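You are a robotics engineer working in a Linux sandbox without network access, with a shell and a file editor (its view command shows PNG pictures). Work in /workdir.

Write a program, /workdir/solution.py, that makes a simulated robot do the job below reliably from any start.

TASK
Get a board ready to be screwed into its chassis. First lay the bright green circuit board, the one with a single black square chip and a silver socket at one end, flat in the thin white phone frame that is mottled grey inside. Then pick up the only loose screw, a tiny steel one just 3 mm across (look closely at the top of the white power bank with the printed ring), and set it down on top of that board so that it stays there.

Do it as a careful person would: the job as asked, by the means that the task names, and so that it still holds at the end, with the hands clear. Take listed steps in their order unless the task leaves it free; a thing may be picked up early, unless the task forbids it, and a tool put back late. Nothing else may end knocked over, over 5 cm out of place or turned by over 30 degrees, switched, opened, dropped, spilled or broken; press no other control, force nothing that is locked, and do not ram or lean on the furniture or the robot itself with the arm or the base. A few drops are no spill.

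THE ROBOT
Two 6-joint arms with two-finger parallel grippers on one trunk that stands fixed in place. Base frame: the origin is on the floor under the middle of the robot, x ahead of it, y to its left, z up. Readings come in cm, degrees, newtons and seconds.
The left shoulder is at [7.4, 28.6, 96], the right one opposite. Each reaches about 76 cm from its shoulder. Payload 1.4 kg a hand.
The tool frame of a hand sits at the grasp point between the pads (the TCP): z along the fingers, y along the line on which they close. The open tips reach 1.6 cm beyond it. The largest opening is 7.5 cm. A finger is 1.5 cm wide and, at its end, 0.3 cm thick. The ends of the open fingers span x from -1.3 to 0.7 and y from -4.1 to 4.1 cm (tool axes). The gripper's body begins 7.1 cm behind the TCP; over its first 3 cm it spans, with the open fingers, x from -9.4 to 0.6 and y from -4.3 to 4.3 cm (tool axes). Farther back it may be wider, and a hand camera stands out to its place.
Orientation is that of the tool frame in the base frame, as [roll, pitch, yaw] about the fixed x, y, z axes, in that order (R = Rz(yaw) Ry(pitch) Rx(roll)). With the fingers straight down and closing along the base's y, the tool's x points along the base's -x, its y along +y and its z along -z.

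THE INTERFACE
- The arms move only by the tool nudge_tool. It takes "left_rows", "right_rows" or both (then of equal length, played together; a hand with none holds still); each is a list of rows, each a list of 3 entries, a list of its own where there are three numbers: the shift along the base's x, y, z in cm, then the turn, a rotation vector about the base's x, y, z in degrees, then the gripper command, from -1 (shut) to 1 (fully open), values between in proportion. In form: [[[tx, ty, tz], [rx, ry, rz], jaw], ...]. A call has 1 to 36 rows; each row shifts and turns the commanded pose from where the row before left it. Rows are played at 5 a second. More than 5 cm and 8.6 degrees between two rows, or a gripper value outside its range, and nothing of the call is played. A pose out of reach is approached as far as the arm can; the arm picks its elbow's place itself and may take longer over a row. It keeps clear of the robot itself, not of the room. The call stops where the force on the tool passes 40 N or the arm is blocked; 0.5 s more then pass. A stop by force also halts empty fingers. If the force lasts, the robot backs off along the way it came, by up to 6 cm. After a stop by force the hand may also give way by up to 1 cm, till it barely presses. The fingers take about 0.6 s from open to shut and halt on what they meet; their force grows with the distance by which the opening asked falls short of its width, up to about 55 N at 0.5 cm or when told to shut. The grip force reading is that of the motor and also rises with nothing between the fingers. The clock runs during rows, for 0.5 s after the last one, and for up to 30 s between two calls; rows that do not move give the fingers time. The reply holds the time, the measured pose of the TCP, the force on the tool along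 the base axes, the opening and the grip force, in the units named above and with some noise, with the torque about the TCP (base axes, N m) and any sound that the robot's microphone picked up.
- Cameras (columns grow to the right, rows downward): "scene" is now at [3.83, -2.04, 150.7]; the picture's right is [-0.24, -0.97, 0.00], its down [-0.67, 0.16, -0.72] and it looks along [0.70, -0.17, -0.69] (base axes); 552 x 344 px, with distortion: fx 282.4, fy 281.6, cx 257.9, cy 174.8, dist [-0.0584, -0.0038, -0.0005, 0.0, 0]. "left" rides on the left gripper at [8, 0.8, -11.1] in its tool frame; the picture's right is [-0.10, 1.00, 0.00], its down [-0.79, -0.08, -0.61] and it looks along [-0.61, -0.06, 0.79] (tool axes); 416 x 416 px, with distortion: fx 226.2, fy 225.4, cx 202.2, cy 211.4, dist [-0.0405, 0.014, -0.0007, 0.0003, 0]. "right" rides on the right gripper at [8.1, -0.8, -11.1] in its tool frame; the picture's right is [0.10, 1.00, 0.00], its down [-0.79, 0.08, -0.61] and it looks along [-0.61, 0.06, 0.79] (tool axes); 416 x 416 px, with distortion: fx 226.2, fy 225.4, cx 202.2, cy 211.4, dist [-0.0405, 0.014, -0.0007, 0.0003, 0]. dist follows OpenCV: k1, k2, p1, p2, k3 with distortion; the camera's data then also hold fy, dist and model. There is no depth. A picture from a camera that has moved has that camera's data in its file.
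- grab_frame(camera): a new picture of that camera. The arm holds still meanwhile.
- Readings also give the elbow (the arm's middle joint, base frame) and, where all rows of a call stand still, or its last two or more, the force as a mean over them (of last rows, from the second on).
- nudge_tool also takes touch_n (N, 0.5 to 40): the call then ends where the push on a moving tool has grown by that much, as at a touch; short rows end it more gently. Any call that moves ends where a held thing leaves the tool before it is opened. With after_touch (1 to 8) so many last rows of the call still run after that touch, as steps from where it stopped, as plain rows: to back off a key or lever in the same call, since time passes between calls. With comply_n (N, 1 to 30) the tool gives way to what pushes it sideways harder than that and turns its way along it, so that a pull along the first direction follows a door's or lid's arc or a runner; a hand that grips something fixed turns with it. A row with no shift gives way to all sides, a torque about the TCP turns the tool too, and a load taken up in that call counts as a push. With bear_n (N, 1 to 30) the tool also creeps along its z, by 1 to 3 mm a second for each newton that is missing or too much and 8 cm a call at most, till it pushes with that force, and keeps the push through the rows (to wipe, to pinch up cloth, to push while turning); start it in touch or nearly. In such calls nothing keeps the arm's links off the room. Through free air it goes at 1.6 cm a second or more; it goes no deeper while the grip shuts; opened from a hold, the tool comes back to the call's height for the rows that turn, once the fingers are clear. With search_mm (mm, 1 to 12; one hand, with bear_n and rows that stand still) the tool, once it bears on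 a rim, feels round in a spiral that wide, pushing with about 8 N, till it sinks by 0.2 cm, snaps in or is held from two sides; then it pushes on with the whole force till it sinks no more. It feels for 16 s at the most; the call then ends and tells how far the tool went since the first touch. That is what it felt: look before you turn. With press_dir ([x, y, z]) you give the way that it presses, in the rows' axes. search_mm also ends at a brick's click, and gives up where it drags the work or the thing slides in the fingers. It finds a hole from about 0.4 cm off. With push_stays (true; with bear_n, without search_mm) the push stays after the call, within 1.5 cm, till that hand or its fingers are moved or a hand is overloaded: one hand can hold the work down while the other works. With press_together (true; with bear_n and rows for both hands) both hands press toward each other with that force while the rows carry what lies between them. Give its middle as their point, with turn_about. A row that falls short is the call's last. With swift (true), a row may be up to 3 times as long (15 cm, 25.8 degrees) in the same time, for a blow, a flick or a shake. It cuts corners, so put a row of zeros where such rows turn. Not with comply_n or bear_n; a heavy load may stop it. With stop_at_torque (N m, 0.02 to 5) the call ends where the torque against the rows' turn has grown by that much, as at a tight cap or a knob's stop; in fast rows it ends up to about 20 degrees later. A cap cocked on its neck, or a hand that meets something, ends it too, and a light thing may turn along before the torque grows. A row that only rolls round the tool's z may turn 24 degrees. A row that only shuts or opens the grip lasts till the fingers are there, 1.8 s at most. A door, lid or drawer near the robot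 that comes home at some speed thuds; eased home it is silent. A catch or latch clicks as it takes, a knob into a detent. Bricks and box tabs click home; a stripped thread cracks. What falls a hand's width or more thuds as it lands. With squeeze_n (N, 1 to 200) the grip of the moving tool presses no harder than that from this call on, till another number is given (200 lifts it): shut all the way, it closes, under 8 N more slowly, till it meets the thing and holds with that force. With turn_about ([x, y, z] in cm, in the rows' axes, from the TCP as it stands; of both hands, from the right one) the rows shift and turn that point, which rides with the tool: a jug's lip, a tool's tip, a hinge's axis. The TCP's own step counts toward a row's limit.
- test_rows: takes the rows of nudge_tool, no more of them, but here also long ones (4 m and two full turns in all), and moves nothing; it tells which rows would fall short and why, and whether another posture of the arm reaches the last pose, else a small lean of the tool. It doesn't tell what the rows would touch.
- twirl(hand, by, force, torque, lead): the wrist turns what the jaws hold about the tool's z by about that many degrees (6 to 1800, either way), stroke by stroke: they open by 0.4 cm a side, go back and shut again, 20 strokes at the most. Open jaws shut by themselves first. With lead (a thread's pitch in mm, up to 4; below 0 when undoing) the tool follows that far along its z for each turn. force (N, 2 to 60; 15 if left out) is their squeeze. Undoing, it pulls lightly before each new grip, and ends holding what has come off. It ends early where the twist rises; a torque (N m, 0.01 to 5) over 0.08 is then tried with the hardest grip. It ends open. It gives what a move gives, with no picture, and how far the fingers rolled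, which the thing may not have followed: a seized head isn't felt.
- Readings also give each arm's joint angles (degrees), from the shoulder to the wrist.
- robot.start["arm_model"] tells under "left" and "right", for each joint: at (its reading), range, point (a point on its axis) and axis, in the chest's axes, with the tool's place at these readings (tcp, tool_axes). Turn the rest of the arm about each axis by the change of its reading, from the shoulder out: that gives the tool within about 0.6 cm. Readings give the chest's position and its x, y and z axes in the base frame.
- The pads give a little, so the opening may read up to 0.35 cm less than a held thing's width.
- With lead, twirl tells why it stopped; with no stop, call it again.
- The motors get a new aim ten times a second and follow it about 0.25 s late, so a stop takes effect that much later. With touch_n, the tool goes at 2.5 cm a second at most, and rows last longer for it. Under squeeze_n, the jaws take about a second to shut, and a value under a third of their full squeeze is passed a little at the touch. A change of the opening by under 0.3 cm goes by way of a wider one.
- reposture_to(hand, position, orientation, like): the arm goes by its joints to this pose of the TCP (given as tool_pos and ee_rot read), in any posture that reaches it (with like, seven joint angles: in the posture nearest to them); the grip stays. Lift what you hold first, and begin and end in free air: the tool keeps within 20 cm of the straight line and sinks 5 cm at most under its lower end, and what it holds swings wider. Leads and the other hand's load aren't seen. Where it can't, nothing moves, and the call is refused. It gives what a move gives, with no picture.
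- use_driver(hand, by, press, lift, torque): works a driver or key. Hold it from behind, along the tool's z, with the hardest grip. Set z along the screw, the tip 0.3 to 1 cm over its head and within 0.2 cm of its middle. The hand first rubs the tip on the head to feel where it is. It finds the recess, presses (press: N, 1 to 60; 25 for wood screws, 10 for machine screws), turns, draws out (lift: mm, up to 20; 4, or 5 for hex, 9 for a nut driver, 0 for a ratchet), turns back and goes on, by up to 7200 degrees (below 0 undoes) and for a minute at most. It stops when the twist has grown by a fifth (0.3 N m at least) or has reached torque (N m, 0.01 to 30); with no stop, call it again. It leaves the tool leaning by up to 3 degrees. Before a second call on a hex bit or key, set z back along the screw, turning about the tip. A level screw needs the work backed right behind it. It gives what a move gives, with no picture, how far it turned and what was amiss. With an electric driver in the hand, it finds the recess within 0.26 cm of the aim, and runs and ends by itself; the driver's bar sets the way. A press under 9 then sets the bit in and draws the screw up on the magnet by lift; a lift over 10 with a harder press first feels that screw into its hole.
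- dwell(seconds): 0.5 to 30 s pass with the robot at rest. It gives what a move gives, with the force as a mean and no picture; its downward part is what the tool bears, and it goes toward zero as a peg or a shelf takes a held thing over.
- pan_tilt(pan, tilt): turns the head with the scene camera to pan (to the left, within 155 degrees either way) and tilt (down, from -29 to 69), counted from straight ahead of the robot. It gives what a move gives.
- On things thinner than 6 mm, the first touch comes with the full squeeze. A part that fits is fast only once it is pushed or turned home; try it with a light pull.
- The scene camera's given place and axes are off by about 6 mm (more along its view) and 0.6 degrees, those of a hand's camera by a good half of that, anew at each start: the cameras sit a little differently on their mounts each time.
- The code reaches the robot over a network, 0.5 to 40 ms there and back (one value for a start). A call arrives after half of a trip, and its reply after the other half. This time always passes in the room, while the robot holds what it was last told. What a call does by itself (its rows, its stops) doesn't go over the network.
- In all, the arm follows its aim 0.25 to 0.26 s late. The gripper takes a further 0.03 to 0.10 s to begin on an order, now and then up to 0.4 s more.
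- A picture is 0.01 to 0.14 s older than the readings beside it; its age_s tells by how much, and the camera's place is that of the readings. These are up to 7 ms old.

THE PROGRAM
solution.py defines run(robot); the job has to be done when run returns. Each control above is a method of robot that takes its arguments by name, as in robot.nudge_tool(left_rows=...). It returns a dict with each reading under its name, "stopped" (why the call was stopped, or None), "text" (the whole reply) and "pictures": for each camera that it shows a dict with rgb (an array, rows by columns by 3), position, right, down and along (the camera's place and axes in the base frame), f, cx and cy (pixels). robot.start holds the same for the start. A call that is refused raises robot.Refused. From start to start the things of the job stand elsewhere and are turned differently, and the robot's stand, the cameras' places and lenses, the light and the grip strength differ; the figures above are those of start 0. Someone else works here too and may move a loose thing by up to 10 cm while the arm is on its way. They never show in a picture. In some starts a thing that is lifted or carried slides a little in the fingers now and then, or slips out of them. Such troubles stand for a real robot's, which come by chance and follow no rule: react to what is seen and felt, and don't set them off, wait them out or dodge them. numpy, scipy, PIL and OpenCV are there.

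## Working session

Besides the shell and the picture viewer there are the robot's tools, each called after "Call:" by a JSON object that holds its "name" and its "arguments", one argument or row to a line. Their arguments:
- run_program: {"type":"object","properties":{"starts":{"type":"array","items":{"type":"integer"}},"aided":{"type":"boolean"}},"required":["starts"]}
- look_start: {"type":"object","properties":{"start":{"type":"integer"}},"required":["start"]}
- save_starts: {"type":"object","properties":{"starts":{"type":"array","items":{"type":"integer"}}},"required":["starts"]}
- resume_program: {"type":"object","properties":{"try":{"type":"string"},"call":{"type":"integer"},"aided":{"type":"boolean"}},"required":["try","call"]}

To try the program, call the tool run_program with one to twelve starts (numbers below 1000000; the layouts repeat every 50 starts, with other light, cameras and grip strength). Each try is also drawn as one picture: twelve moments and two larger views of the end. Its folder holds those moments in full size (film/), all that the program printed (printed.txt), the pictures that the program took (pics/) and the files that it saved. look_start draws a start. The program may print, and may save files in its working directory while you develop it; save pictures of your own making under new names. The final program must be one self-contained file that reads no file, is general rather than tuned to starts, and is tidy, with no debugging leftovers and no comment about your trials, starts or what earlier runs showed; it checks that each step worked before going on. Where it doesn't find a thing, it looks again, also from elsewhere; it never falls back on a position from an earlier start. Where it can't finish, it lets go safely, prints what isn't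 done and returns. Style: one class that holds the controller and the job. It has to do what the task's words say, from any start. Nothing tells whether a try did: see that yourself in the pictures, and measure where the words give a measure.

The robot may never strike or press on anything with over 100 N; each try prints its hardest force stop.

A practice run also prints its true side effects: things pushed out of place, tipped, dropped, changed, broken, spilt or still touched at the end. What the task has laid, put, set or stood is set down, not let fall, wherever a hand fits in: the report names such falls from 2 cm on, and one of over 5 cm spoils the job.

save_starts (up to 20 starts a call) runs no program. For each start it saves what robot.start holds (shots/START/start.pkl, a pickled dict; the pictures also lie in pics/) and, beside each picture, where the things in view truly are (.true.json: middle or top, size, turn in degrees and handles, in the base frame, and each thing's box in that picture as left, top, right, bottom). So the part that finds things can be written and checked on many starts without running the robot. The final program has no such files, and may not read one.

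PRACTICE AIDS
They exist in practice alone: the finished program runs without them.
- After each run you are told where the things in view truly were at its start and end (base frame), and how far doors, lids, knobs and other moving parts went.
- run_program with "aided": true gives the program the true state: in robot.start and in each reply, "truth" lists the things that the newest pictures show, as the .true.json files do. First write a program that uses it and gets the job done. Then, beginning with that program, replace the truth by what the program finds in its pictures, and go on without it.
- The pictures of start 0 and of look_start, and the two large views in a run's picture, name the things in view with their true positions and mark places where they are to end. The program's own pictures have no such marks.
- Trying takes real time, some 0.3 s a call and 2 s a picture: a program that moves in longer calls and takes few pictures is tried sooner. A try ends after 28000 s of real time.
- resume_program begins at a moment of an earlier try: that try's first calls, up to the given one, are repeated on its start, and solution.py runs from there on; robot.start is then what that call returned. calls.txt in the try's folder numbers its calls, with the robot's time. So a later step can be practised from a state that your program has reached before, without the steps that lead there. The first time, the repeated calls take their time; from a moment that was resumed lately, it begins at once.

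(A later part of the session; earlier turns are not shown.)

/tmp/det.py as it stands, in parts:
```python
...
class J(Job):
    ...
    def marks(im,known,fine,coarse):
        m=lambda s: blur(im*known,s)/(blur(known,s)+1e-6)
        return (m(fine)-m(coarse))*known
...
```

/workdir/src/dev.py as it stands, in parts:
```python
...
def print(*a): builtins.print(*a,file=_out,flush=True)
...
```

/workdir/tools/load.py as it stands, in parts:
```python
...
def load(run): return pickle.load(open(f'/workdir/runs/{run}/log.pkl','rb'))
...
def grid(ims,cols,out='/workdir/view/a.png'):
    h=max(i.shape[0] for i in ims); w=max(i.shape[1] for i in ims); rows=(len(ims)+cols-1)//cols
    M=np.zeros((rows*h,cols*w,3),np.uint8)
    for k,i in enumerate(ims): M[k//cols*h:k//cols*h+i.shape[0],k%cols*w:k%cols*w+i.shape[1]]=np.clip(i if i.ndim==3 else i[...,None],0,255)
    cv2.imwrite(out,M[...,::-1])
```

```bash
cd /workdir; cat src/e_board.py src/g_job.py src/dev.py; cat /tmp/t1.py /tmp/t2.py; cat /tmp/det.py; cat tools/load.py tools/res.py tools/lg.py
```

```text
    # ------------------------------------------------------------------ the board

    def socket_ahead(self, view, board):
        """The board's pose, turned so that its x axis points from the black chip to the socket."""
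        patch = np.array(CHIP) + list(itertools.product(np.linspace(-0.5, 0.5, 5), np.linspace(-0.5, 0.5, 5), [0]))
        ends = [board, board @ pose(turn=(0, 0, 180))]
        return min(ends, key=lambda end: np.median(self.sample(view.rgb[..., 1], self.project(view, apply(end, patch)))))

    def board_grips(self):
        """The ways to hold the board, by its long edges or by its socket, with the hand's pose in its axes."""
        def grip(hand, width, cost):
            cost += 0.3 * lean + 0.12 * max(0, lean - 30) ** 2
            return SimpleNamespace(name=BOARD.name, squeeze=15, pose=hand, width=width, cost=cost)

        for lean, yaw in itertools.product(range(6, 43, 6), (0, 180)):
            yield grip(resting_pose(SOCKET.foot, yaw + 90, lean), SOCKET.length, 0)
            yield grip(resting_pose(SOCKET.foot, yaw, lean), SOCKET.width, 12)
            for along in (0, -3):
                hand = pose(turn=(0, 0, yaw)) @ resting_pose((along, 0, 0), 0, lean)
                tips = apply(self.places[BOARD.name] @ hand, [[0, -3.9, 0], [0, 3.9, 0]])
                if all(distance_outside(other, self.places[other.name], tips).min() > 1 for other in (FRAME, BANK)):
                    yield grip(hand, BOARD.width, abs(along))

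    def seat(self, flip, along, roll=0, pitch=0):
        """The board's pose in the frame; if tilted, it stands on one edge there, ready to be laid down."""
        flat = self.places[FRAME.name] @ pose((0, 0, FRAME.height), (0, 0, flip)) @ pose((along, 0, 0))
        edge = (np.sign(pitch) * BOARD.length / 2, -np.sign(roll) * BOARD.width / 2, 0)
        return flat @ about(edge, (roll, pitch, 0))

    def strain(self, hand, target, margin):
        """How awkward a pose is: more so with a stretched elbow, infinitely when out of reach."""
        angles = self.solve(hand, self.as_read(hand, target), margin)
        if angles is None or -target[2, 2] < np.cos(np.radians(STEEPEST_LEAN)):
            return np.inf
        return 0.5 * max(0, 50 - angles[2])

    def easiest_seat(self, hand, grip, margin, worst=np.inf):
        """The cost and the terms of the flattest, most central seat that the hand reaches with this grip."""
        tilts = {(roll, 0) for roll in range(-24, 25, 4)} | {(0, pitch) for pitch in range(-12, 13, 4)}
        options = sorted((abs(roll) + 1.3 * abs(pitch) + 3 * abs(along), flip, along, roll, pitch)
                         for flip in (0, 180) for along in (0, -1.2, 1.2) for roll, pitch in tilts)
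        best = None
        for cost, *terms in options:
            if cost < worst:
                cost += self.strain(hand, self.seat(*terms) @ grip, margin)
                if cost < worst:
                    worst, best = cost, terms
        return worst, best

    def plan_board(self, hands):
        """Choose the hand and the grip that both pick the board up and lay it in the frame."""
        best, plan = 80, None
        for grip, hand in itertools.product(sorted(self.board_grips(), key=lambda grip: grip.cost), hands):
            if grip.cost < best:
                cost = grip.cost + self.strain(hand, self.places[BOARD.name] @ grip.pose, 4)
                rest, terms = self.easiest_seat(hand, grip.pose, 5, best - cost)
                if terms:
                    best, plan = cost + rest, (hand, grip)
        require(plan, "no grip both picks the board up and reaches the frame")
        return plan

    def sight_board(self, view):
        """The loose board's pose; where it touches the frame, it need not lie level."""
        board = self.places[BOARD.name]
        points = list(itertools.product(np.linspace(-4.5, 4.5, 7), np.linspace(-3, 3, 5), [0]))
        if distance_outside(FRAME, self.places[FRAME.name], apply(board, points)).min() > 0.8:
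            return self.spot(view, BOARD)
        fit = self.best_fit(view, BOARD, board, (6.0, 0.5))
        require(fit, f"the {view.name} hand's camera doesn't find the board at the frame")
        self.places[BOARD.name] = fit.pose
        return fit.pose

    def pick_board(self, hand, grip):
        """Close in on the board by sight till the fingers straddle the right spot, and lift it."""
        def sight():
            return self.sight_board(self.look(hand)) @ grip.pose

        self.set_jaw(hand, min(grip.width + 2.2, WIDEST_OPENING))
        target = self.approach(hand, self.places[BOARD.name] @ grip.pose, (7, 3), sight)
        self.land(hand, target, (0.7 if grip.width == BOARD.width else 0.35, 0.6), 0.5, sight)
        self.grasp(hand, grip)

    def held_board(self, hand, grip):
        """The grip, put right for any slide that the camera sees; a droop evens out as the board is set down."""
        view = self.look(hand)
        fit = self.best_fit(view, BOARD, view.hand @ inverse(grip), (6.0, 0.4), 0)
        require(self.holds(hand), "the board is no longer in the hand")
        seen = inverse(fit.pose) @ view.hand if fit else grip
        if seen[2, 3] < grip[2, 3] - 0.15:
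            return grip
        return pose((seen - grip)[:3, 3]) @ about(grip[:3, 3], (0, 0, yaw_of(seen @ inverse(grip)))) @ grip

    def seating_pose(self, hand, grip):
        """The hand's pose that seats the board, and the pose in which the board then lies."""
        terms = self.easiest_seat(hand, grip, 3)[1]
        require(terms, "the frame is out of reach with this grip")
        return self.seat(*terms) @ grip, self.seat(*terms[:2])

    def sight_seat(self, hand, grip):
        """Look at the frame from where the hand will hold the board, which then hides it."""
        def sight():
            self.spot(self.look(hand), FRAME)
            return self.seating_pose(hand, grip)[0]

        self.approach(hand, self.seating_pose(hand, grip)[0], (7, 3), sight)
        self.lift(hand, 4)

    def place_board(self, hand, grip):
        """Carry the board over the frame, see how it sits in the fingers, set it down and let go."""
        self.travel(hand, self.above(hand, self.seating_pose(hand, grip)[0], 2.5))
        target, self.places[BOARD.name] = self.seating_pose(hand, self.held_board(hand, grip))
        self.land(hand, target, (0.3, 0.3), 0.05)
        self.release(hand)

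    def board_is_seated(self):
        """Whether the board lies flat on the frame's floor and within its outline."""
        centre = self.places[BOARD.name][:3, 3]
        if distance_outside(FRAME, self.places[FRAME.name], centre) > 0.5:
            return False
        view = self.inspect(self.nearer_hand(centre), FRAME)
        board, eye = self.sight_board(view), view.camera[:3, 3]
        ray = board[:3, 3] - eye
        board[:3, 3] = eye + ray * (BENCH_HEIGHT + FRAME.height - eye[2]) / ray[2]
        overhang = distance_outside(FRAME, self.places[FRAME.name], apply(board, self.rim_of(BOARD))).max()
        return overhang < 0.15 and board[2, 2] > np.cos(np.radians(4))

    def lay_board(self):
        self.survey()
        if not self.board_is_seated():
            hand = self.plan_board(HANDS)[0]
            self.inspect(hand, FRAME)
            grip = self.plan_board([hand])[1]
            self.sight_seat(hand, grip.pose)
            self.pick_board(hand, grip)
            self.place_board(hand, grip.pose)
            require(self.board_is_seated(), "the board doesn't lie flat within the frame")


    # ------------------------------------------------------------------ the job

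    def get_ready(self):
        """Learn how each camera sits and what each gripper reads when it is shut on nothing."""
        for hand in HANDS:
            self.calibrate_mount(hand, self.robot.start["pictures"][hand])
            self.set_jaw(hand, 0, squeeze_n=SCREW.squeeze)
            self.arms[hand].shut_reading = self.state[hand + "_opening"]
            self.set_jaw(hand, WIDEST_OPENING)

    def let_go(self):
        """Put whatever a hand still holds back where it was taken from."""
        for hand, arm in self.arms.items():
            if self.holds(hand):
                if self.where(hand)[2, 3] < arm.taken_at[2, 3] + 2:
                    self.lift(hand, 2)
                self.travel(hand, self.above(hand, arm.taken_at, 3))
                self.land(hand, arm.taken_at, (1.5, 1.5), 0.1)
                self.release(hand)
            arm.load = None

    def attempt(self, step, tries):
        """Carry out a step, starting it afresh whenever one of its checks fails."""
        for _ in range(tries):
            try:
                self.let_go()
                step()
                return True
            except (RuntimeError, self.robot.Refused) as trouble:
                print(f"{step.__name__}: {trouble}")
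        return False

    def withdraw(self):
        self.let_go()
        for hand in HANDS:
            self.park(hand)


import pickle,builtins,copy,traceback,time
_out=open('out.txt','w')
def print(*a): builtins.print(*a,file=_out,flush=True)
np.set_printoptions(precision=2,suppress=True,linewidth=200)
class Dev(Job):
    log=[]; truth={}
    def say(s,h,tag=''):
        L=s.state; a=s.arms[h]; r=s.reading(h); w=s.where(h)
        print('   ',tag,h[0],'true',w[:3,3],'lag',(r-a.aim)[:3,3],np.round(turn_of(r@inverse(a.aim)),1),'F',L.get(h+'_mean force',L[h+'_ft_force']),'op',L[h+'_opening'],L[h+'_finger_force'],L['stopped'] or '',L['clock'])
    def look(s,c):
        r=s.robot.grab_frame(camera=c); s.truth={t['name']:t for t in r.get('truth',[])}
        arms={h:copy.deepcopy(vars(a)) for h,a in s.arms.items()}
        s.log.append(dict(cam=c,pic=r['pictures'][c],state={k:v for k,v in s.state.items() if k not in('pictures','text')},truth=s.truth,arms=arms,places=dict(s.places)))
        print('  look#%d'%(len(s.log)-1),c,'t=%.0f'%s.state['clock'],' '.join('%s%s/%s/%s'%(n.split()[-1],t['centre'],t.get('yaw'),t.get('tilt')) for n,t in s.truth.items() if n in('charging board','tiny loose screw')))
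        return s.view_of(c,r['pictures'][c])
    def spot(s,view,thing,*a,**k):
        f=super().spot(view,thing,*a,**k); p=s.places[thing.name]
        print('    spot',thing.name,p[:3,3],'%.1f'%yaw_of(p),'err',s.error_near(view.name,view.pivot),'q',s.joint_angles(view.name))
        return f
    def survey(s,*a):
        super().survey(*a); print('survey',{k:(v[:3,3],round(yaw_of(v))) for k,v in s.places.items()})
    def plan_board(s,*a):
        t=time.process_time(); p=super().plan_board(*a); g=p[1].pose; print('plan',p[0],'w',p[1].width,g[:3,3],'face %.0f lean %.0f'%(np.degrees(np.arctan2(-g[0,1],g[1,1])),np.degrees(np.arccos(-g[2,2]))),'%.1fs'%(time.process_time()-t)); return p
    def easiest_seat(s,h,g,m,*a):
        r=super().easiest_seat(h,g,m,*a)
        if not a: print('    seat',r,'grip',g[:3,3],turn_of(g@pose(turn=(0,180,0))))
        return r
    def land(s,h,T,*a,**k):
        a=list(a)
        if len(a)>2:
            sg=a[2]
            def sg2():
                nonlocal T
                T=sg(); print('    sighted miss',apply(inverse(T),s.where(h)[:3,3])); return T
            a[2]=sg2
        super().land(h,T,*a,**k); w=s.where(h); s.say(h,'landed miss %s %s'%((w-T)[:3,3],np.round(turn_of(w@inverse(T)),1)))
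    def touch_down(s,h,floor):
        s.say(h,'poised'); s.trace=[]; 
        try: super().touch_down(h,floor)
        finally: print('    trace z-floor/aim-floor',' '.join('%.2f/%.2f'%(z-floor,a-floor) for z,a in s.trace)); s.trace=None
        s.say(h,'down')
    trace=None
    def board_is_seated(s):
        r=super().board_is_seated(); m=inverse(s.places['frame'])@s.places['board']; print('    seated',r,m[:3,3],yaw_of(m)); return r
    def play(s,h,*a,**k):
        try: super().play(h,*a,**k)
        finally:
            if s.trace is not None: s.trace.append((s.reading(h)[2,3],s.arms[h].aim[2,3]))
            x=[l for l in s.state['text'].splitlines() if not l.startswith(('left_','right_','clock','chest','head','left joints','right joints','truth'))]
            if x: print('    TEXT',str(x)[:300])
    def set_jaw(s,h,o,**k):
        super().set_jaw(h,o,**k); s.say(h,'jaw %.1f'%o)
    def dump(s): pickle.dump(s.log,open('log.pkl','wb'))
def guarded(robot,body,cls=None):
    j=(cls or Dev)(robot)
    try: body(j)
    except Exception: print(traceback.format_exc())
    finally: j.dump()
def body(j):
    j.get_ready()
    print(j.attempt(j.lay_board,10))
    j.withdraw()
def run(robot): guarded(robot,body)
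def body(j):
    j.get_ready(); j.survey(); h='left'
    j.set_jaw(h,WIDEST_OPENING)
    v=j.inspect(h,BANK,ahead=(1.5,0,7),yaw=0,least_lean=18)
    c=j.places['power bank'][:3,3]+[0,0,1.8]
    for yaw,lean,beyond,side in ((0,34,5,0),(0,34,5,4),(0,34,5,-4),(-45,34,5,0),(30,34,5,0),(-70,34,5,0),(0,42,4,0),(0,10,2,0)):
        T=resting_pose(apply(pose(c,(0,0,yaw)),[beyond,side,3.0]),yaw,lean)
        if j.reaches(h,T):
            j.travel(h,T); v=j.look(h); print(yaw,lean,beyond,side)
            with suppress(RuntimeError): j.spot(v,BANK)
        else: print('unreach',yaw,lean,beyond,side)
    j.withdraw()
def run(robot): guarded(robot,body)
exec(open('/workdir/tools/load.py').read())
class J(Job):
    def chart(self, view, place, thing, margin=0.5):
        u,w=np.meshgrid(np.arange(-thing.length/2+margin,thing.length/2-margin,CELL),np.arange(-thing.width/2+margin,thing.width/2-margin,CELL))
        points=np.stack([u,w,0*u+thing.height],-1)
        px=self.project(view,apply(place,points)).astype(np.float32)
        rgb=cv2.remap(view.rgb,px[...,0],px[...,1],cv2.INTER_CUBIC,borderMode=cv2.BORDER_REPLICATE)
        return SimpleNamespace(points=points,rgb=rgb,log=np.log(rgb.clip(0)+20),known=self.sample(view.free,px)>0.99,eye=apply(inverse(place),view.camera[:3,3]))
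    @staticmethod
    def marks(im,known,fine,coarse):
        m=lambda s: blur(im*known,s)/(blur(known,s)+1e-6)
        return (m(fine)-m(coarse))*known
    def align(self,view,place,thing,ref):
        for sigma in (0.4,0.4,0.4,0.2,0.2,0.2,0.1,0.1,0.07,0.07):
            plan=self.chart(view,place,thing); known=plan.known&ref.known; points=plan.points
            a,b=(self.marks(c.log[...,1],known,sigma,3*sigma) for c in (plan,ref))
            use=cv2.erode(known.astype(np.uint8),np.ones((5,5)))>0
            gy,gx=np.gradient((a+b)/2,CELL); ray=points-plan.eye
            g=np.stack([gx,gy,-(gx*ray[...,0]+gy*ray[...,1])/ray[...,2]],-1)[use]
            A=np.c_[np.cross(points[use],g),g,-b[use]]; r=(b-a)[use]
            w=1/(1+(r/(2*r.std()))**2)
            damp=np.diag([30,30,3,0,0,.3,0])*(g**2).sum()*1e-3
            d=np.linalg.solve(A.T@(A*w[:,None])+damp,A.T@(w*r))
            place=place@pose(d[3:6],np.degrees(d[:3]))
        return place,np.corrcoef(a[use],b[use])[0,1]
def charts(run,ks=None):
    L=[e for e in load(run) if e['cam']!='scene']; out=[]; ref=None
    for k in ks or range(len(L)):
        if k>=len(L): continue
        e=L[k]; j,v=revive(e,J)
        try: j.spot(v,BANK)
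        except RuntimeError: continue
        B=j.places['power bank']; B=B@pose(turn=(0,0,180*round((90-yaw_of(B))/180))); cc=1
        if ref is not None: B,cc=j.align(v,B,BANK,ref)
        c=j.chart(v,B,BANK); c.cc=cc; c.k=k; ref=ref or c
        t=e['truth'].get('tiny loose screw'); c.S=None
        if t: d=np.array(t['centre'])-e['truth']['wireless power bank']['centre']; c.S=(d[1],-d[0])
        out.append(c)
    return out
if __name__=='__main__':
  ims=[]; D={}
  for s in (0,1,9,10,14,21,34):
    C=D[s]=charts(f'023_start{s}',[1,2,3,4,5,6,7,8,0]); print(s,[(c.k,round(c.cc,2),c.S and np.round(c.S,1).tolist()) for c in C])
    C=[c for c in C if 1<=c.k<=3]
    n=sum(c.known for c in C)+1e-6
    warm=sum(J.marks(c.log[...,0]-c.log[...,2],c.known,.08,.4) for c in C)/n
    dark=sum(J.marks(c.log[...,1],c.known,.08,.4) for c in C)/n
    ims+=[C[0].rgb,128+warm*3000,128+dark*300]
  pickle.dump(D,open('/tmp/D.pkl','wb'))
  grid([cv2.resize(i,None,fx=1.4,fy=1.4) for i in ims],3)
import sys,pickle,os,glob; sys.path.insert(0,'/workdir/tools')
from kin import start,truth
exec(''.join(open(f).read() for f in sorted(glob.glob('/workdir/src/[a-g]_*.py'))))
np.set_printoptions(precision=2,suppress=True,linewidth=200)
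def load(run): return pickle.load(open(f'/workdir/runs/{run}/log.pkl','rb'))
_j=None
def revive(e,cls=None):
    j=(cls or Job)(SimpleNamespace(start=start(0)))
    import copy
    j.arms={h:SimpleNamespace(**copy.deepcopy(a)) for h,a in e['arms'].items()}; j.places=dict(e['places']); j.state=e['state']
    return j,j.view_of(e['cam'],e['pic'])
def grid(ims,cols,out='/workdir/view/a.png'):
    h=max(i.shape[0] for i in ims); w=max(i.shape[1] for i in ims); rows=(len(ims)+cols-1)//cols
    M=np.zeros((rows*h,cols*w,3),np.uint8)
    for k,i in enumerate(ims): M[k//cols*h:k//cols*h+i.shape[0],k%cols*w:k%cols*w+i.shape[1]]=np.clip(i if i.ndim==3 else i[...,None],0,255)
    cv2.imwrite(out,M[...,::-1])
import sys,glob,re,pickle,numpy as np
# res.py runprefix : board pose in the frame's axes, from the last logged truth
for d in sorted(glob.glob(f'/workdir/runs/{sys.argv[1]}_*'),key=lambda d:int(d.split('start')[1])):
    try: L=pickle.load(open(d+'/log.pkl','rb'))
    except Exception: print(d,'no log'); continue
    T={}
    for e in L: T.update(e['truth'])
    o=open(d+'/out.txt').read(); msg=[l for l in o.splitlines() if re.match(r'^(lay_|move_|set_|[a-z_]+: |True|False|\w*Error|not done)',l)]
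    s=''
    if 'charging board' in T:
        b,f=T['charging board'],T['white phone frame']; a=np.radians(f['yaw']); d_=np.array(b['centre'])-f['centre']
        s='along %.2f across %.2f dz %.2f yaw %.0f'%(d_[0]*np.cos(a)+d_[1]*np.sin(a),d_[1]*np.cos(a)-d_[0]*np.sin(a),d_[2],(b['yaw']-f['yaw']+90)%180-90)
    print(d.split('/')[-1],s,msg)
import sys,pickle,cv2,numpy as np
# lg.py run scale cols idx[,idx..] [x0,y0,x1,y1]
L=pickle.load(open(f'/workdir/runs/{sys.argv[1]}/log.pkl','rb')); sc=float(sys.argv[2]); cols=int(sys.argv[3]); ims=[]
for i in map(int,sys.argv[4].split(',')):
    im=L[i]['pic']['rgb'][...,::-1]
    if len(sys.argv)>5:
        x0,y0,x1,y1=map(int,sys.argv[5].split(',')); im=im[y0:y1,x0:x1]
    im=cv2.resize(im,None,fx=sc,fy=sc,interpolation=cv2.INTER_CUBIC); cv2.putText(im,'#%d'%i,(3,14),0,0.5,(0,255,255),1); ims.append(im)
h=max(i.shape[0] for i in ims); w=max(i.shape[1] for i in ims); rows=(len(ims)+cols-1)//cols
M=np.zeros((rows*h,cols*w,3),np.uint8)
for k,i in enumerate(ims): M[k//cols*h:k//cols*h+i.shape[0],k%cols*w:k%cols*w+i.shape[1]]=i
cv2.imwrite('/workdir/view/a.png',M)
```

```bash
cd /workdir; cat /tmp/common.py | head -150; ls runs; python3 - <<'E'
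import json
t=json.load(open('/workdir/shots/0/pics/000_scene.true.json'))
print(json.dumps(t)[:3000])
E
```

```text
CELL=0.04
def gauss(a,s): return cv2.GaussianBlur(a.astype(np.float32),(0,0),s/CELL)
u,w=np.meshgrid(np.arange(-9.1,9.1,CELL),np.arange(-3.6,3.6,CELL)); PTS=np.stack([u,w,0*u],-1)
class J(Dev):
    def plan_of(self, view, place, points):
        px=self.project(view,apply(place,points))
        known=self.sample(view.free,px)>0.99
        px=px.astype(np.float32)
        rgb=cv2.remap(view.rgb,px[...,0],px[...,1],cv2.INTER_CUBIC,borderMode=cv2.BORDER_REPLICATE)
        return SimpleNamespace(rgb=rgb,shade=np.log(np.clip(rgb.mean(-1),0,None)+40),known=known,eye=apply(inverse(place),view.camera[:3,3]))
    @staticmethod
    def marks(plan,known,fine,coarse):
        m=lambda s: gauss(plan.shade*known,s)/(gauss(known,s)+1e-6)
        return (m(fine)-m(coarse))*known
    def align(self,view,place,points,ref):
        for blur in (0.4,0.4,0.4,0.2,0.2,0.2,0.1,0.1,0.1,0.07,0.07,0.07):
            plan=self.plan_of(view,place,points); known=plan.known&ref.known
            a,b=self.marks(plan,known,blur,3*blur),self.marks(ref,known,blur,3*blur)
            use=cv2.erode(known.astype(np.uint8),np.ones((5,5)))>0
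            gy,gx=np.gradient((a+b)/2,CELL); ray=points-plan.eye
            g=np.stack([gx,gy,-(gx*ray[...,0]+gy*ray[...,1])/ray[...,2]],-1)[use]
            A=np.c_[np.cross(points[use],g),g,-b[use]]; r=(b-a)[use]
            w=1/(1+(r/(2*r.std()))**2)
            damp=np.diag([30,30,3,0,0,.3,0])*(g**2).sum()*1e-3
            d=np.linalg.solve(A.T@(A*w[:,None])+damp,A.T@(w*r))
            place=place@pose(d[3:6],np.degrees(d[:3]))
        return place,np.corrcoef(a[use],b[use])[0,1]
    def track(j,h,ref,rel):
        v=j.look(h); j.spot(v,BANK); Q,cc=j.align(v,raised(j.places['power bank'],1.8),PTS,ref)
        if 'tiny loose screw' in j.truth:
            c=np.array(j.truth['tiny loose screw']['centre'])-j.bank; rel[:]=[c[1],-c[0],0]
        S=apply(Q,rel); return v,S,cc
    def swung(j,h,P,height):
        q=j.solve(h,P); tip,jac=j.forward(h,q); q[1]+=np.degrees(height/jac[2,1]); return j.forward(h,q)[0]
    def land(j,h,T):
        j.settle(h,j.swung(h,T,0.5)); a=j.arms[h]
        j.play(h,[j.swung(h,a.aim,-1.6)],speed=2); j.say(h,'pressed')
        j.play(h,[j.reading(h)]); j.say(h,'relaxed')
    def pick(j,h,ref,rel,yaw,lean,xs):
        def G(S):
            T=hand_pose(S,yaw,lean); low=min(apply(T,[[.6,0,0],[-.46,0,0]])[:,2])-S[2]
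            d=apply(T,[xs,0,0])-S
            return pose([-d[0],-d[1],-low])@T
        j.set_jaw(h,2.0)
        S=apply(raised(j.places['power bank'],1.8),rel)
        if not j.travel(h,raised(G(S),3.5)): print('unreachable')
        for z in (1.5,):
            v,S,cc=j.track(h,ref,rel); print('S',S,cc); j.travel(h,raised(G(S),z))
        v,S,cc=j.track(h,ref,rel); T=G(S)
        for k in range(4):
            j.land(h,T); v,S,cc=j.track(h,ref,rel)
            low=min(apply(v.hand,[[.6,0,0],[-.46,0,0]])[:,2]); eye=v.camera[:3,3]
            S2=eye+(S-eye)*(low-eye[2])/(S[2]-eye[2]); loc=apply(inverse(v.hand),S2)
            print('gap by vision %.2f'%(low-S[2]),'screw in tool',apply(inverse(v.hand),S),loc,'cc %.2f'%cc,'rel',rel)
            err=(v.hand[:3,:3]@(loc-[xs,0,loc[2]]))*[1,1,0]
            if k==3 or abs(loc[0]-xs)<0.15 and abs(loc[1])<0.3: break
            T=pose(err)@T
            j.play(h,[j.swung(h,j.arms[h].aim,1.2)])
        j.set_jaw(h,0.9); j.say(h,'0.9'); j.look(h)
        j.set_jaw(h,0,squeeze_n=SQ); j.say(h,'shut'); j.look(h); j.tell('loose screw')
        j.play(h,[j.swung(h,j.arms[h].aim,3)],speed=4); j.say(h,'lifted'); j.look(h); j.tell('loose screw')
    def put(j,h,p,yaw,lean):
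        T=hand_pose(p,yaw,lean); T=raised(T,p[2]-min(apply(T,[[.6,0,0],[-.46,0,0]])[:,2]))
        print(j.travel(h,raised(T,2.5),8)); j.say(h,'over'); j.look(h); j.tell('loose screw')
        j.land(h,T); j.look(h); j.tell('loose screw')
        j.set_jaw(h,1.2); j.say(h,'opened'); j.look(h); j.tell('loose screw')
        j.play(h,[j.swung(h,j.arms[h].aim,3)],speed=4); j.look(h); j.tell('loose screw')
    def overview(j,h='left'):
        b=j.places['power bank'][:3,3]
        for k in range(2):
            j.travel(h,hand_pose(b+[1.5,0,8.5],0,20)); v=j.look(h); j.spot(v,BANK); b=j.places['power bank'][:3,3]
        j.bank=np.array(j.truth['wireless power bank']['centre'])
        return j.plan_of(v,raised(j.places['power bank'],1.8),PTS)
003_start0
004_start0
005_start0
005_start5
006_start5
007_start0
007_start1
007_start2
007_start5
008_start0
008_start3
008_start8
008_start9
009_start5
010_start9
011_start9
012_start0
012_start2
013_start1
014_start2
014_start4
015_start0
015_start1
015_start7
016_start0
016_start1
016_start10
016_start7
017_start0
017_start1
017_start10
017_start13
017_start19
017_start24
018_start0
019_start1
019_start24
020_start10
020_start2
021_start0
021_start10
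021_start12
021_start2
021_start34
021_start8
022_start10
022_start12
022_start13
022_start34
022_start4
022_start7
022_start8
022_start9
023_start0
023_start1
023_start10
023_start14
023_start21
023_start3
023_start34
023_start9
{"time_s": 0.0, "things": [{"name": "charging board", "centre": [44.2, -21.7, 76.3], "size": [9.0, 6.0, 0.6], "yaw": -178.0, "tilt": 0, "foot_top_z": [76.0, 76.6], "box": [277, 240, 307, 270]}, {"name": "white phone frame", "centre": [68.2, -15.0, 76.3], "size": [14.8, 7.2, 0.6], "yaw": 47.0, "tilt": 0, "foot_top_z": [76.0, 76.6], "box": [229, 186, 275, 214]}, {"name": "wireless power bank", "centre": [52.9, 10.0, 76.9], "size": [8.0, 19.0, 1.8], "yaw": 0.0, "tilt": 0, "foot_top_z": [76.0, 77.8], "box": [148, 232, 212, 270]}, {"name": "power bank button", "centre": [55.4, 1.9, 77.9], "handles": [[55.4, 1.9, 78.0]], "moves": "slides", "axis": [0.0, 0.0, -1.0], "now": -0.0, "shut_open": [0.0, 0.2]}]}
```

View /workdir/view/a.png

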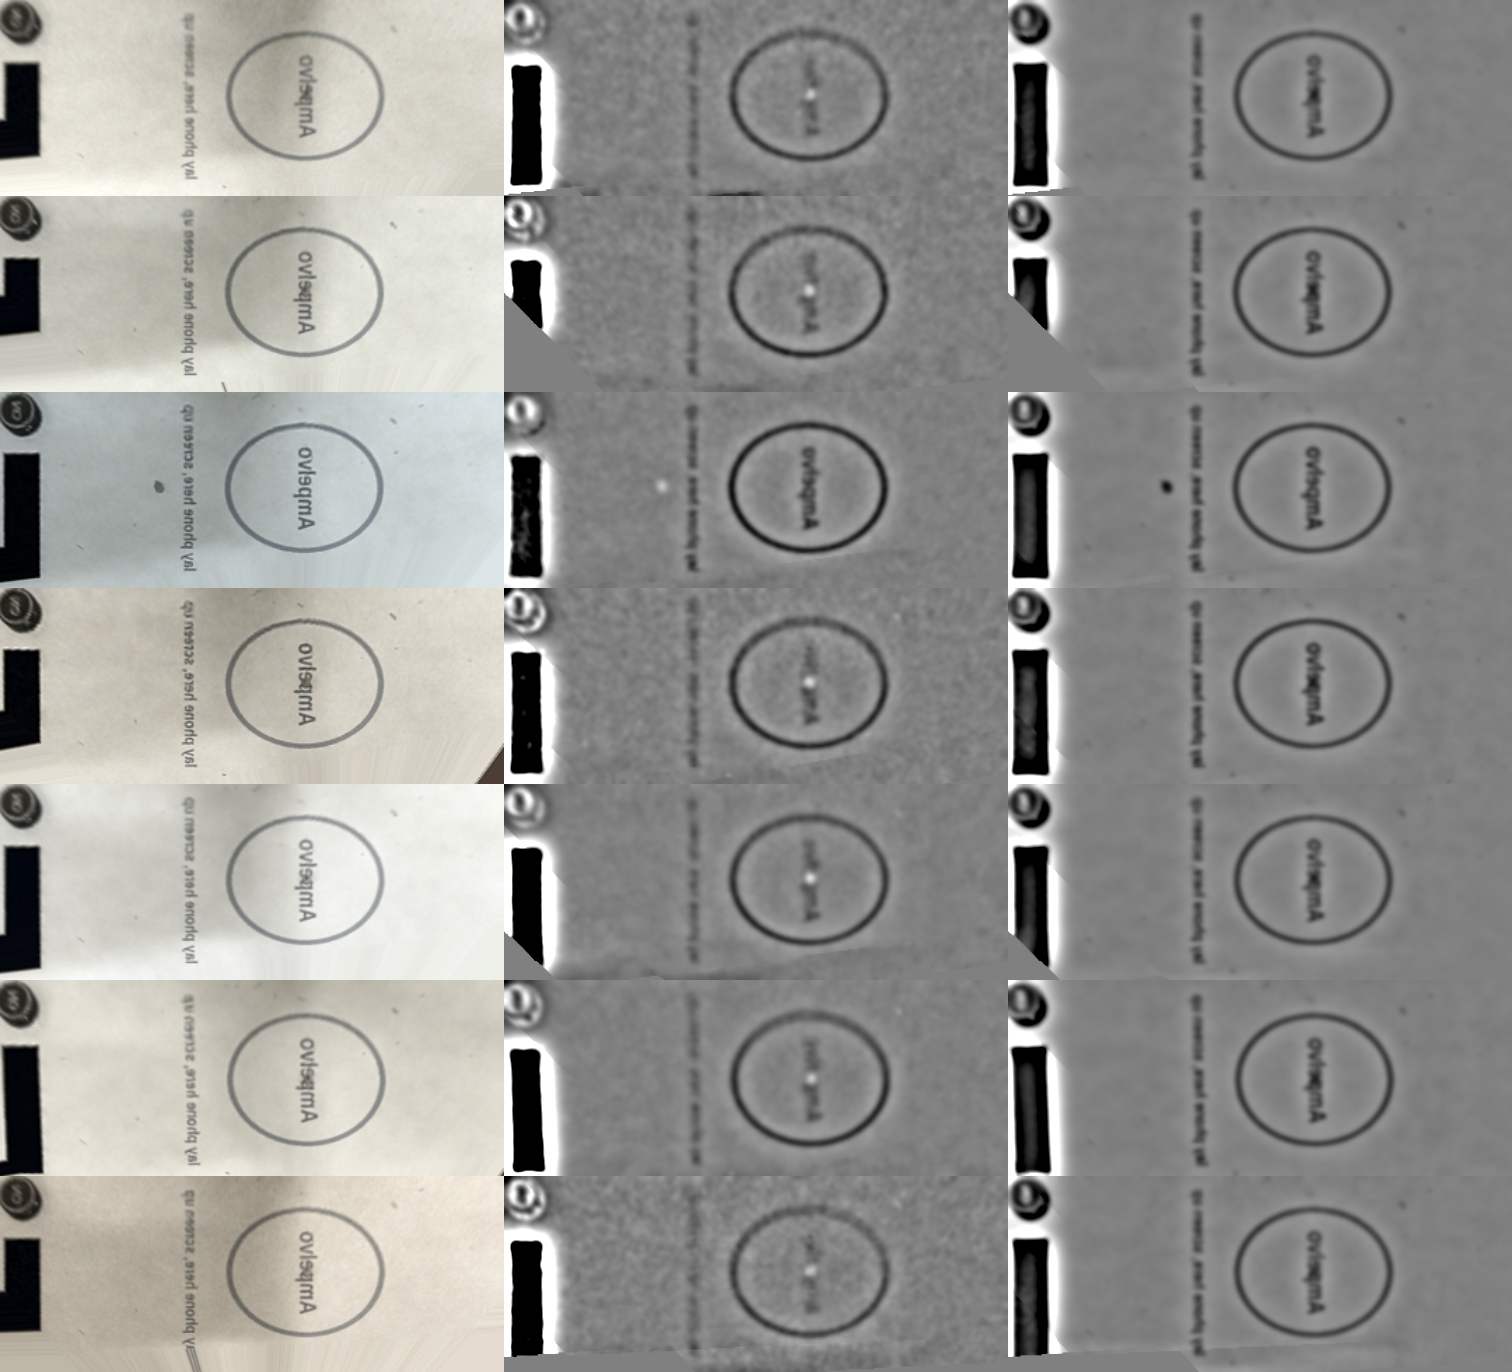

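```bash
cd /workdir; cat > /tmp/d2.py <<'E'
__name__='x'
exec(open('/tmp/det.py').read())
D=pickle.load(open('/tmp/D.pkl','rb'))
for s,C in D.items():
    print('start',s)
    for c in C:
        known=c.known&(c.points[...,0]>-6.9); known=cv2.erode(known.astype(np.uint8),np.ones((5,5)))>0
        out=[]
        for mode in range(3):
            warm=J.marks(c.log[...,0]-c.log[...,2],known,.09,.4); dark=-J.marks(c.log[...,1],known,.09,.4)
            al=-(warm*dark)[known].sum()/(dark**2)[known].sum()
            sc=warm+[0,al,al][mode]*dark
            sg=1.48*np.median(np.abs(sc[known]))
            sc=sc/sg
            if mode==2: sc=sc*np.clip(dark/0.15,0,1)
            i=np.unravel_index(sc.argmax(),sc.shape); p=c.points[i][:2]; far=np.linalg.norm(c.points[...,:2]-p,axis=-1)>0.6
            out.append('%5.1f/%4.1f %s'%(sc.max(),sc[far].max(),np.round(p,1)))
        print('  ',c.k,'al %.2f sg %.4f dk %.2f'%(al,sg,dark[i]),' | '.join(out),c.S and np.round(c.S,1))
E
python3 /tmp/d2.py; python3 - <<'E'
exec(open('/workdir/tools/load.py').read())
for e in load('023_start0'):
    if 'tiny loose screw' in e['truth']: print(e['truth']['tiny loose screw']); break
E
```

```text
start 0
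   1 al 0.08 sg 0.0028 dk 0.33   6.6/ 5.3 [ 1.9 -0.2] |  15.9/ 5.5 [ 1.9 -0.2] |  15.9/ 5.5 [ 1.9 -0.2] [ 1.9 -0. ]
   2 al 0.07 sg 0.0029 dk 0.34   9.7/ 4.4 [ 2.  -0.2] |  18.8/ 4.6 [ 1.9 -0.2] |  18.8/ 3.4 [ 1.9 -0.2] [ 1.9 -0. ]
   3 al 0.08 sg 0.0028 dk 0.26   6.9/ 4.1 [ 2.  -0.2] |  14.9/ 4.1 [ 2.  -0.2] |  14.9/ 2.9 [ 2.  -0.2] [ 1.9 -0. ]
   4 al 0.07 sg 0.0030 dk 0.29   6.7/ 5.8 [-6.7 -2.1] |  13.7/ 8.7 [ 1.9 -0.2] |  13.7/ 3.2 [ 1.9 -0.2] [ 1.9 -0. ]
   5 al 0.08 sg 0.0029 dk 0.30  12.1/ 4.7 [ 2.  -0.2] |  21.4/ 5.6 [ 2.  -0.2] |  21.4/ 3.9 [ 2.  -0.2] [ 1.9 -0. ]
   6 al 0.06 sg 0.0032 dk 0.29   6.4/ 5.3 [ 1.8 -0.1] |  12.7/ 6.5 [ 1.8 -0.1] |  12.7/ 3.1 [ 1.8 -0.1] [ 1.9 -0. ]
   7 al 0.04 sg 0.0034 dk 0.20  10.5/ 6.4 [ 1.9 -0.3] |  12.9/ 6.5 [ 1.9 -0.3] |  12.9/ 4.2 [ 1.9 -0.3] [ 1.9 -0. ]
   0 al -0.01 sg 0.0044 dk 0.26   8.8/ 4.1 [ 1.9 -0.1] |   8.2/ 4.1 [ 1.9 -0.1] |   8.2/ 1.9 [ 1.9 -0.1] None
start 1
   1 al 0.09 sg 0.0026 dk 0.32   7.4/ 4.5 [ 1.9 -0.2] |  18.9/ 5.5 [ 1.9 -0.2] |  18.9/ 4.8 [ 1.9 -0.2] [ 1.9 -0. ]
   2 al 0.07 sg 0.0027 dk 0.30  11.3/ 4.3 [ 1.9 -0.2] |  20.1/ 4.4 [ 1.9 -0.2] |  20.1/ 4.1 [ 1.9 -0.2] [ 1.9 -0. ]
   4 al 0.08 sg 0.0030 dk 0.30   5.5/ 4.7 [ 1.9 -0.2] |  14.7/ 6.7 [ 1.9 -0.1] |  14.7/ 3.1 [ 1.9 -0.1] [ 1.9 -0. ]
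   5 al 0.07 sg 0.0027 dk 0.27  13.5/ 7.0 [ 2.  -0.2] |  21.0/ 8.2 [ 2.  -0.2] |  21.0/ 5.4 [ 2.  -0.2] [ 1.9 -0. ]
   6 al 0.08 sg 0.0031 dk 0.30   6.5/ 4.1 [ 1.9 -0.1] |  15.5/ 6.2 [ 1.9 -0.1] |  15.5/ 3.8 [ 1.9 -0.1] [ 1.9 -0. ]
   7 al 0.06 sg 0.0030 dk 0.25  11.0/ 8.0 [ 1.9 -0.2] |  16.3/ 9.6 [ 1.9 -0.2] |  16.3/ 4.8 [ 1.9 -0.2] [ 1.9 -0. ]
   8 al 0.07 sg 0.0026 dk 0.25   4.3/ 4.1 [2.2 1.8] |   9.5/ 5.2 [ 1.9 -0.1] |   9.5/ 5.2 [ 1.9 -0.1] None
   0 al 0.04 sg 0.0029 dk 0.26   7.4/ 3.8 [ 1.9 -0.2] |  11.6/ 3.8 [ 1.9 -0.2] |  11.6/ 2.9 [ 1.9 -0.2] None
start 9
   1 al 0.11 sg 0.0022 dk 0.35   8.0/ 5.7 [-3.3 -0.2] |  27.7/ 8.0 [-3.3 -0.2] |  27.7/ 5.3 [-3.3 -0.2] [-3.3 -0. ]
   2 al 0.10 sg 0.0024 dk 0.41  10.0/ 5.3 [-3.4 -0.2] |  28.3/ 5.5 [-3.4 -0.2] |  28.3/ 5.5 [-3.4 -0.2] [-3.3 -0. ]
   3 al 0.11 sg 0.0022 dk 0.33   6.1/ 5.7 [-3.3 -0.2] |  25.5/ 4.6 [-3.3 -0.2] |  25.5/ 4.0 [-3.3 -0.2] [-3.3 -0. ]
   4 al 0.11 sg 0.0026 dk 0.43   6.6/ 4.7 [-3.3 -0.1] |  26.6/ 7.8 [-3.3 -0.1] |  26.6/ 3.6 [-3.3 -0.1] [-3.3 -0. ]
   5 al 0.10 sg 0.0023 dk 0.37   7.8/ 7.5 [-3.3 -0.2] |  25.3/10.1 [-3.3 -0.2] |  25.3/ 5.6 [-3.3 -0.2] [-3.3 -0. ]
   6 al 0.11 sg 0.0024 dk 0.42   7.7/ 4.7 [-3.4 -0.1] |  29.6/ 9.7 [-3.4 -0.1] |  29.6/ 4.4 [-3.4 -0.1] [-3.3 -0. ]
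   7 al 0.09 sg 0.0024 dk 0.39  13.7/ 8.1 [-3.3 -0.2] |  29.2/10.6 [-3.3 -0.2] |  29.2/ 4.9 [-3.3 -0.2] [-3.3 -0. ]
   8 al 0.10 sg 0.0024 dk 0.34   5.6/ 5.0 [-3.3 -0.2] |  21.0/ 6.1 [-3.3 -0.1] |  21.0/ 6.1 [-3.3 -0.1] None
   0 al 0.12 sg 0.0028 dk 0.27   6.6/ 6.3 [4.3 0. ] |  10.7/ 5.3 [ 1.9 -0.2] |  10.7/ 4.0 [ 1.9 -0.2] None
start 10
   1 al 0.09 sg 0.0029 dk 0.34   9.5/ 4.6 [ 1.9 -0.2] |  20.7/ 5.7 [ 1.9 -0.2] |  20.7/ 4.8 [ 1.9 -0.2] [ 1.9 -0. ]
   2 al 0.07 sg 0.0031 dk 0.34  10.9/ 4.1 [ 1.9 -0.2] |  19.8/ 6.3 [ 1.9 -0.2] |  19.8/ 5.3 [ 1.9 -0.2] [ 1.9 -0. ]
   3 al 0.08 sg 0.0028 dk 0.29   6.4/ 4.3 [ 2.  -0.2] |  16.1/ 6.0 [ 1.9 -0.2] |  16.1/ 3.8 [ 1.9 -0.2] [ 1.9 -0. ]
   4 al 0.07 sg 0.0037 dk 0.30   5.7/ 5.2 [ 1.8 -0.2] |  12.4/ 6.8 [ 1.9 -0.2] |  12.4/ 4.1 [ 1.9 -0.2] [ 1.9 -0. ]
   6 al 0.07 sg 0.0035 dk 0.38   4.6/ 3.1 [ 1.9 -0.1] |  12.8/ 4.1 [ 1.9 -0.1] |  12.8/ 3.9 [ 1.9 -0.1] [ 1.9 -0. ]
   7 al 0.06 sg 0.0030 dk 0.29  13.3/ 6.4 [ 1.9 -0.3] |  19.6/ 8.0 [ 1.9 -0.3] |  19.6/ 5.8 [ 1.9 -0.3] [ 1.9 -0. ]
   8 al 0.07 sg 0.0032 dk 0.24   4.0/ 3.9 [-0.4 -0.2] |   7.5/ 4.9 [ 1.9 -0.2] |   7.5/ 4.9 [ 1.9 -0.2] None
   0 al 0.04 sg 0.0033 dk 0.26   8.3/ 5.1 [ 1.9 -0.2] |  11.9/ 5.6 [ 1.9 -0.2] |  11.9/ 5.2 [ 1.9 -0.2] None
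start 14
   1 al 0.08 sg 0.0020 dk 0.30  10.8/ 5.4 [ 1.9 -0.2] |  23.5/ 6.3 [ 1.9 -0.2] |  23.5/ 4.4 [ 1.9 -0.2] [ 1.9 -0. ]
   2 al 0.08 sg 0.0023 dk 0.32  14.0/ 5.2 [ 1.9 -0.2] |  25.8/ 5.6 [ 1.9 -0.2] |  25.8/ 4.4 [ 1.9 -0.2] [ 1.9 -0. ]
   4 al 0.07 sg 0.0023 dk 0.28  12.5/ 8.5 [ 1.9 -0.1] |  23.0/12.2 [ 1.9 -0.1] |  23.0/ 6.6 [ 1.9 -0.1] [ 1.9 -0. ]
   5 al 0.07 sg 0.0023 dk 0.28  18.0/ 5.1 [ 2.  -0.2] |  27.1/ 5.2 [ 2.  -0.2] |  27.1/ 5.0 [ 2.  -0.2] [ 1.9 -0. ]
   6 al 0.07 sg 0.0025 dk 0.31  10.3/ 5.4 [ 1.9 -0.1] |  20.0/ 8.0 [ 1.9 -0.1] |  20.0/ 3.6 [ 1.9 -0.1] [ 1.9 -0. ]
   7 al 0.06 sg 0.0023 dk 0.30  14.8/ 7.8 [ 1.9 -0.2] |  22.0/ 8.4 [ 1.9 -0.2] |  22.0/ 6.5 [ 1.9 -0.2] [ 1.9 -0. ]
   8 al 0.07 sg 0.0020 dk 0.21   4.2/ 4.2 [ 0.6 -2.4] |   6.3/ 5.4 [ 5.1 -2.5] |   5.4/ 3.7 [ 0.8 -2.2] None
   0 al 0.02 sg 0.0015 dk 0.24  19.9/ 7.2 [ 2.  -0.2] |  23.7/ 8.0 [ 2.  -0.2] |  23.7/ 3.4 [ 2.  -0.2] None
start 21
   1 al 0.08 sg 0.0020 dk 0.34  11.6/ 4.7 [ 2. -0.] |  25.5/ 6.7 [ 2. -0.] |  25.5/ 4.4 [ 2. -0.] [ 1.9 -0. ]
   2 al 0.08 sg 0.0023 dk 0.34  11.9/ 5.2 [ 2. -0.] |  24.6/ 7.2 [ 2. -0.] |  24.6/ 3.2 [ 2. -0.] [ 1.9 -0. ]
   3 al 0.09 sg 0.0022 dk 0.24   5.7/ 4.4 [ 2. -0.] |  16.3/ 5.7 [ 2.  -0.1] |  16.3/ 4.5 [ 2.  -0.1] [ 1.9 -0. ]
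   4 al 0.08 sg 0.0025 dk 0.42  11.1/ 6.4 [1.9 0. ] |  24.8/ 8.1 [ 1.9 -0. ] |  24.8/ 6.7 [ 1.9 -0. ] [ 1.9 -0. ]
   5 al 0.08 sg 0.0020 dk 0.31  19.6/ 5.1 [ 2.1 -0.1] |  32.4/ 8.6 [ 2.1 -0.1] |  32.4/ 6.1 [ 2.1 -0.1] [ 1.9 -0. ]
   6 al 0.07 sg 0.0029 dk 0.38   9.9/ 6.1 [1.9 0. ] |  19.2/ 8.4 [ 1.9 -0. ] |  19.2/ 4.2 [ 1.9 -0. ] [ 1.9 -0. ]
   7 al 0.05 sg 0.0023 dk 0.24  17.4/ 6.0 [ 2.  -0.1] |  22.8/ 7.1 [ 2.  -0.1] |  22.8/ 7.0 [ 2.  -0.1] [ 1.9 -0. ]
   8 al 0.07 sg 0.0020 dk 0.25   4.7/ 4.7 [0.  2.1] |  11.8/ 7.6 [ 2.  -0.1] |  11.8/ 5.8 [ 2.  -0.1] [ 1.9 -0. ]
   0 al 0.04 sg 0.0023 dk 0.29   7.2/ 3.7 [ 2.  -0.1] |  12.1/ 5.7 [ 2.  -0.1] |  12.1/ 5.7 [ 2.  -0.1] None
start 34
   1 al 0.07 sg 0.0031 dk 0.26   6.1/ 4.7 [ 2.  -0.2] |  12.1/ 5.5 [ 1.9 -0.2] |  12.1/ 3.8 [ 1.9 -0.2] [ 1.9 -0. ]
   2 al 0.06 sg 0.0035 dk 0.30   6.1/ 4.3 [ 1.9 -0.2] |  11.0/ 5.3 [ 1.9 -0.1] |  11.0/ 3.9 [ 1.9 -0.1] [ 1.9 -0. ]
   3 al 0.06 sg 0.0031 dk 0.20   6.9/ 4.7 [ 2.  -0.2] |  11.5/ 6.4 [ 2.  -0.2] |  11.5/ 3.6 [ 2.  -0.2] [ 1.9 -0. ]
   4 al 0.05 sg 0.0035 dk 0.31   7.1/ 6.9 [-2.9 -3.5] |  12.0/ 8.7 [ 1.9 -0.2] |  12.0/ 3.7 [ 1.9 -0.2] [ 1.9 -0. ]
   5 al 0.05 sg 0.0032 dk 0.28  15.5/ 6.5 [ 2.  -0.2] |  20.0/ 9.4 [ 2.  -0.2] |  20.0/ 9.4 [ 2.  -0.2] [ 1.9 -0. ]
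   6 al 0.05 sg 0.0038 dk 0.35   7.2/ 7.1 [ 1.9 -0.1] |  12.5/ 8.2 [ 1.9 -0.1] |  12.5/ 3.6 [ 1.9 -0.1] [ 1.9 -0. ]
   7 al 0.04 sg 0.0037 dk 0.28   8.5/ 7.1 [ 2.  -0.3] |  11.6/ 8.1 [ 2.  -0.3] |  11.6/ 4.8 [ 2.  -0.3] [ 1.9 -0. ]
   8 al 0.04 sg 0.0037 dk 0.31   9.0/ 4.3 [-4.7 -0.4] |  12.2/ 5.5 [-4.7 -0.4] |  12.2/ 5.5 [-4.7 -0.4] [-4.7 -0.2]
   0 al -0.03 sg 0.0039 dk 0.21  11.7/ 5.2 [ 2.  -0.1] |  10.2/ 5.0 [ 2.  -0.1] |  10.2/ 2.8 [ 2.  -0.1] None
{'name': 'tiny loose screw', 'centre': [52.9, 11.9, 77.9], 'size': [0.3, 0.3, 0.3], 'yaw': -90.0, 'tilt': 0, 'foot_top_z': [77.8, 78.1]}
```

```bash
cd /workdir; grep -n "look#" runs/022_start4/out.txt | tail -8; python3 - <<'E'
exec(open('/workdir/tools/load.py').read())
ims=[]
for r in ('022_start4','022_start7','022_start10','022_start34'):
    e=load(r)[-1]; ims.append(cv2.resize(e['pic']['rgb'][60:340,60:360],None,fx=2.5,fy=2.5,interpolation=cv2.INTER_CUBIC))
grid(ims,2)
E
```

```text
157:  look#33 left t=304 board[52.8, -17.9, 76.3]/-57.0/0
161:  look#34 left t=306 board[52.8, -17.9, 76.3]/-57.0/0
164:  look#35 left t=308 board[52.8, -17.9, 76.3]/-57.0/0
168:  look#36 left t=314 board[52.8, -17.9, 76.3]/-57.0/0
170:  look#37 left t=316 board[52.8, -17.9, 76.3]/-57.0/0
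175:  look#38 left t=328 board[52.8, -17.9, 76.3]/-57.0/0
181:  look#39 left t=335 board[62.6, -4.3, 78.3]/-15.0/4
189:  look#40 right t=368 board[62.5, -3.7, 76.9]/-17.0/0
```

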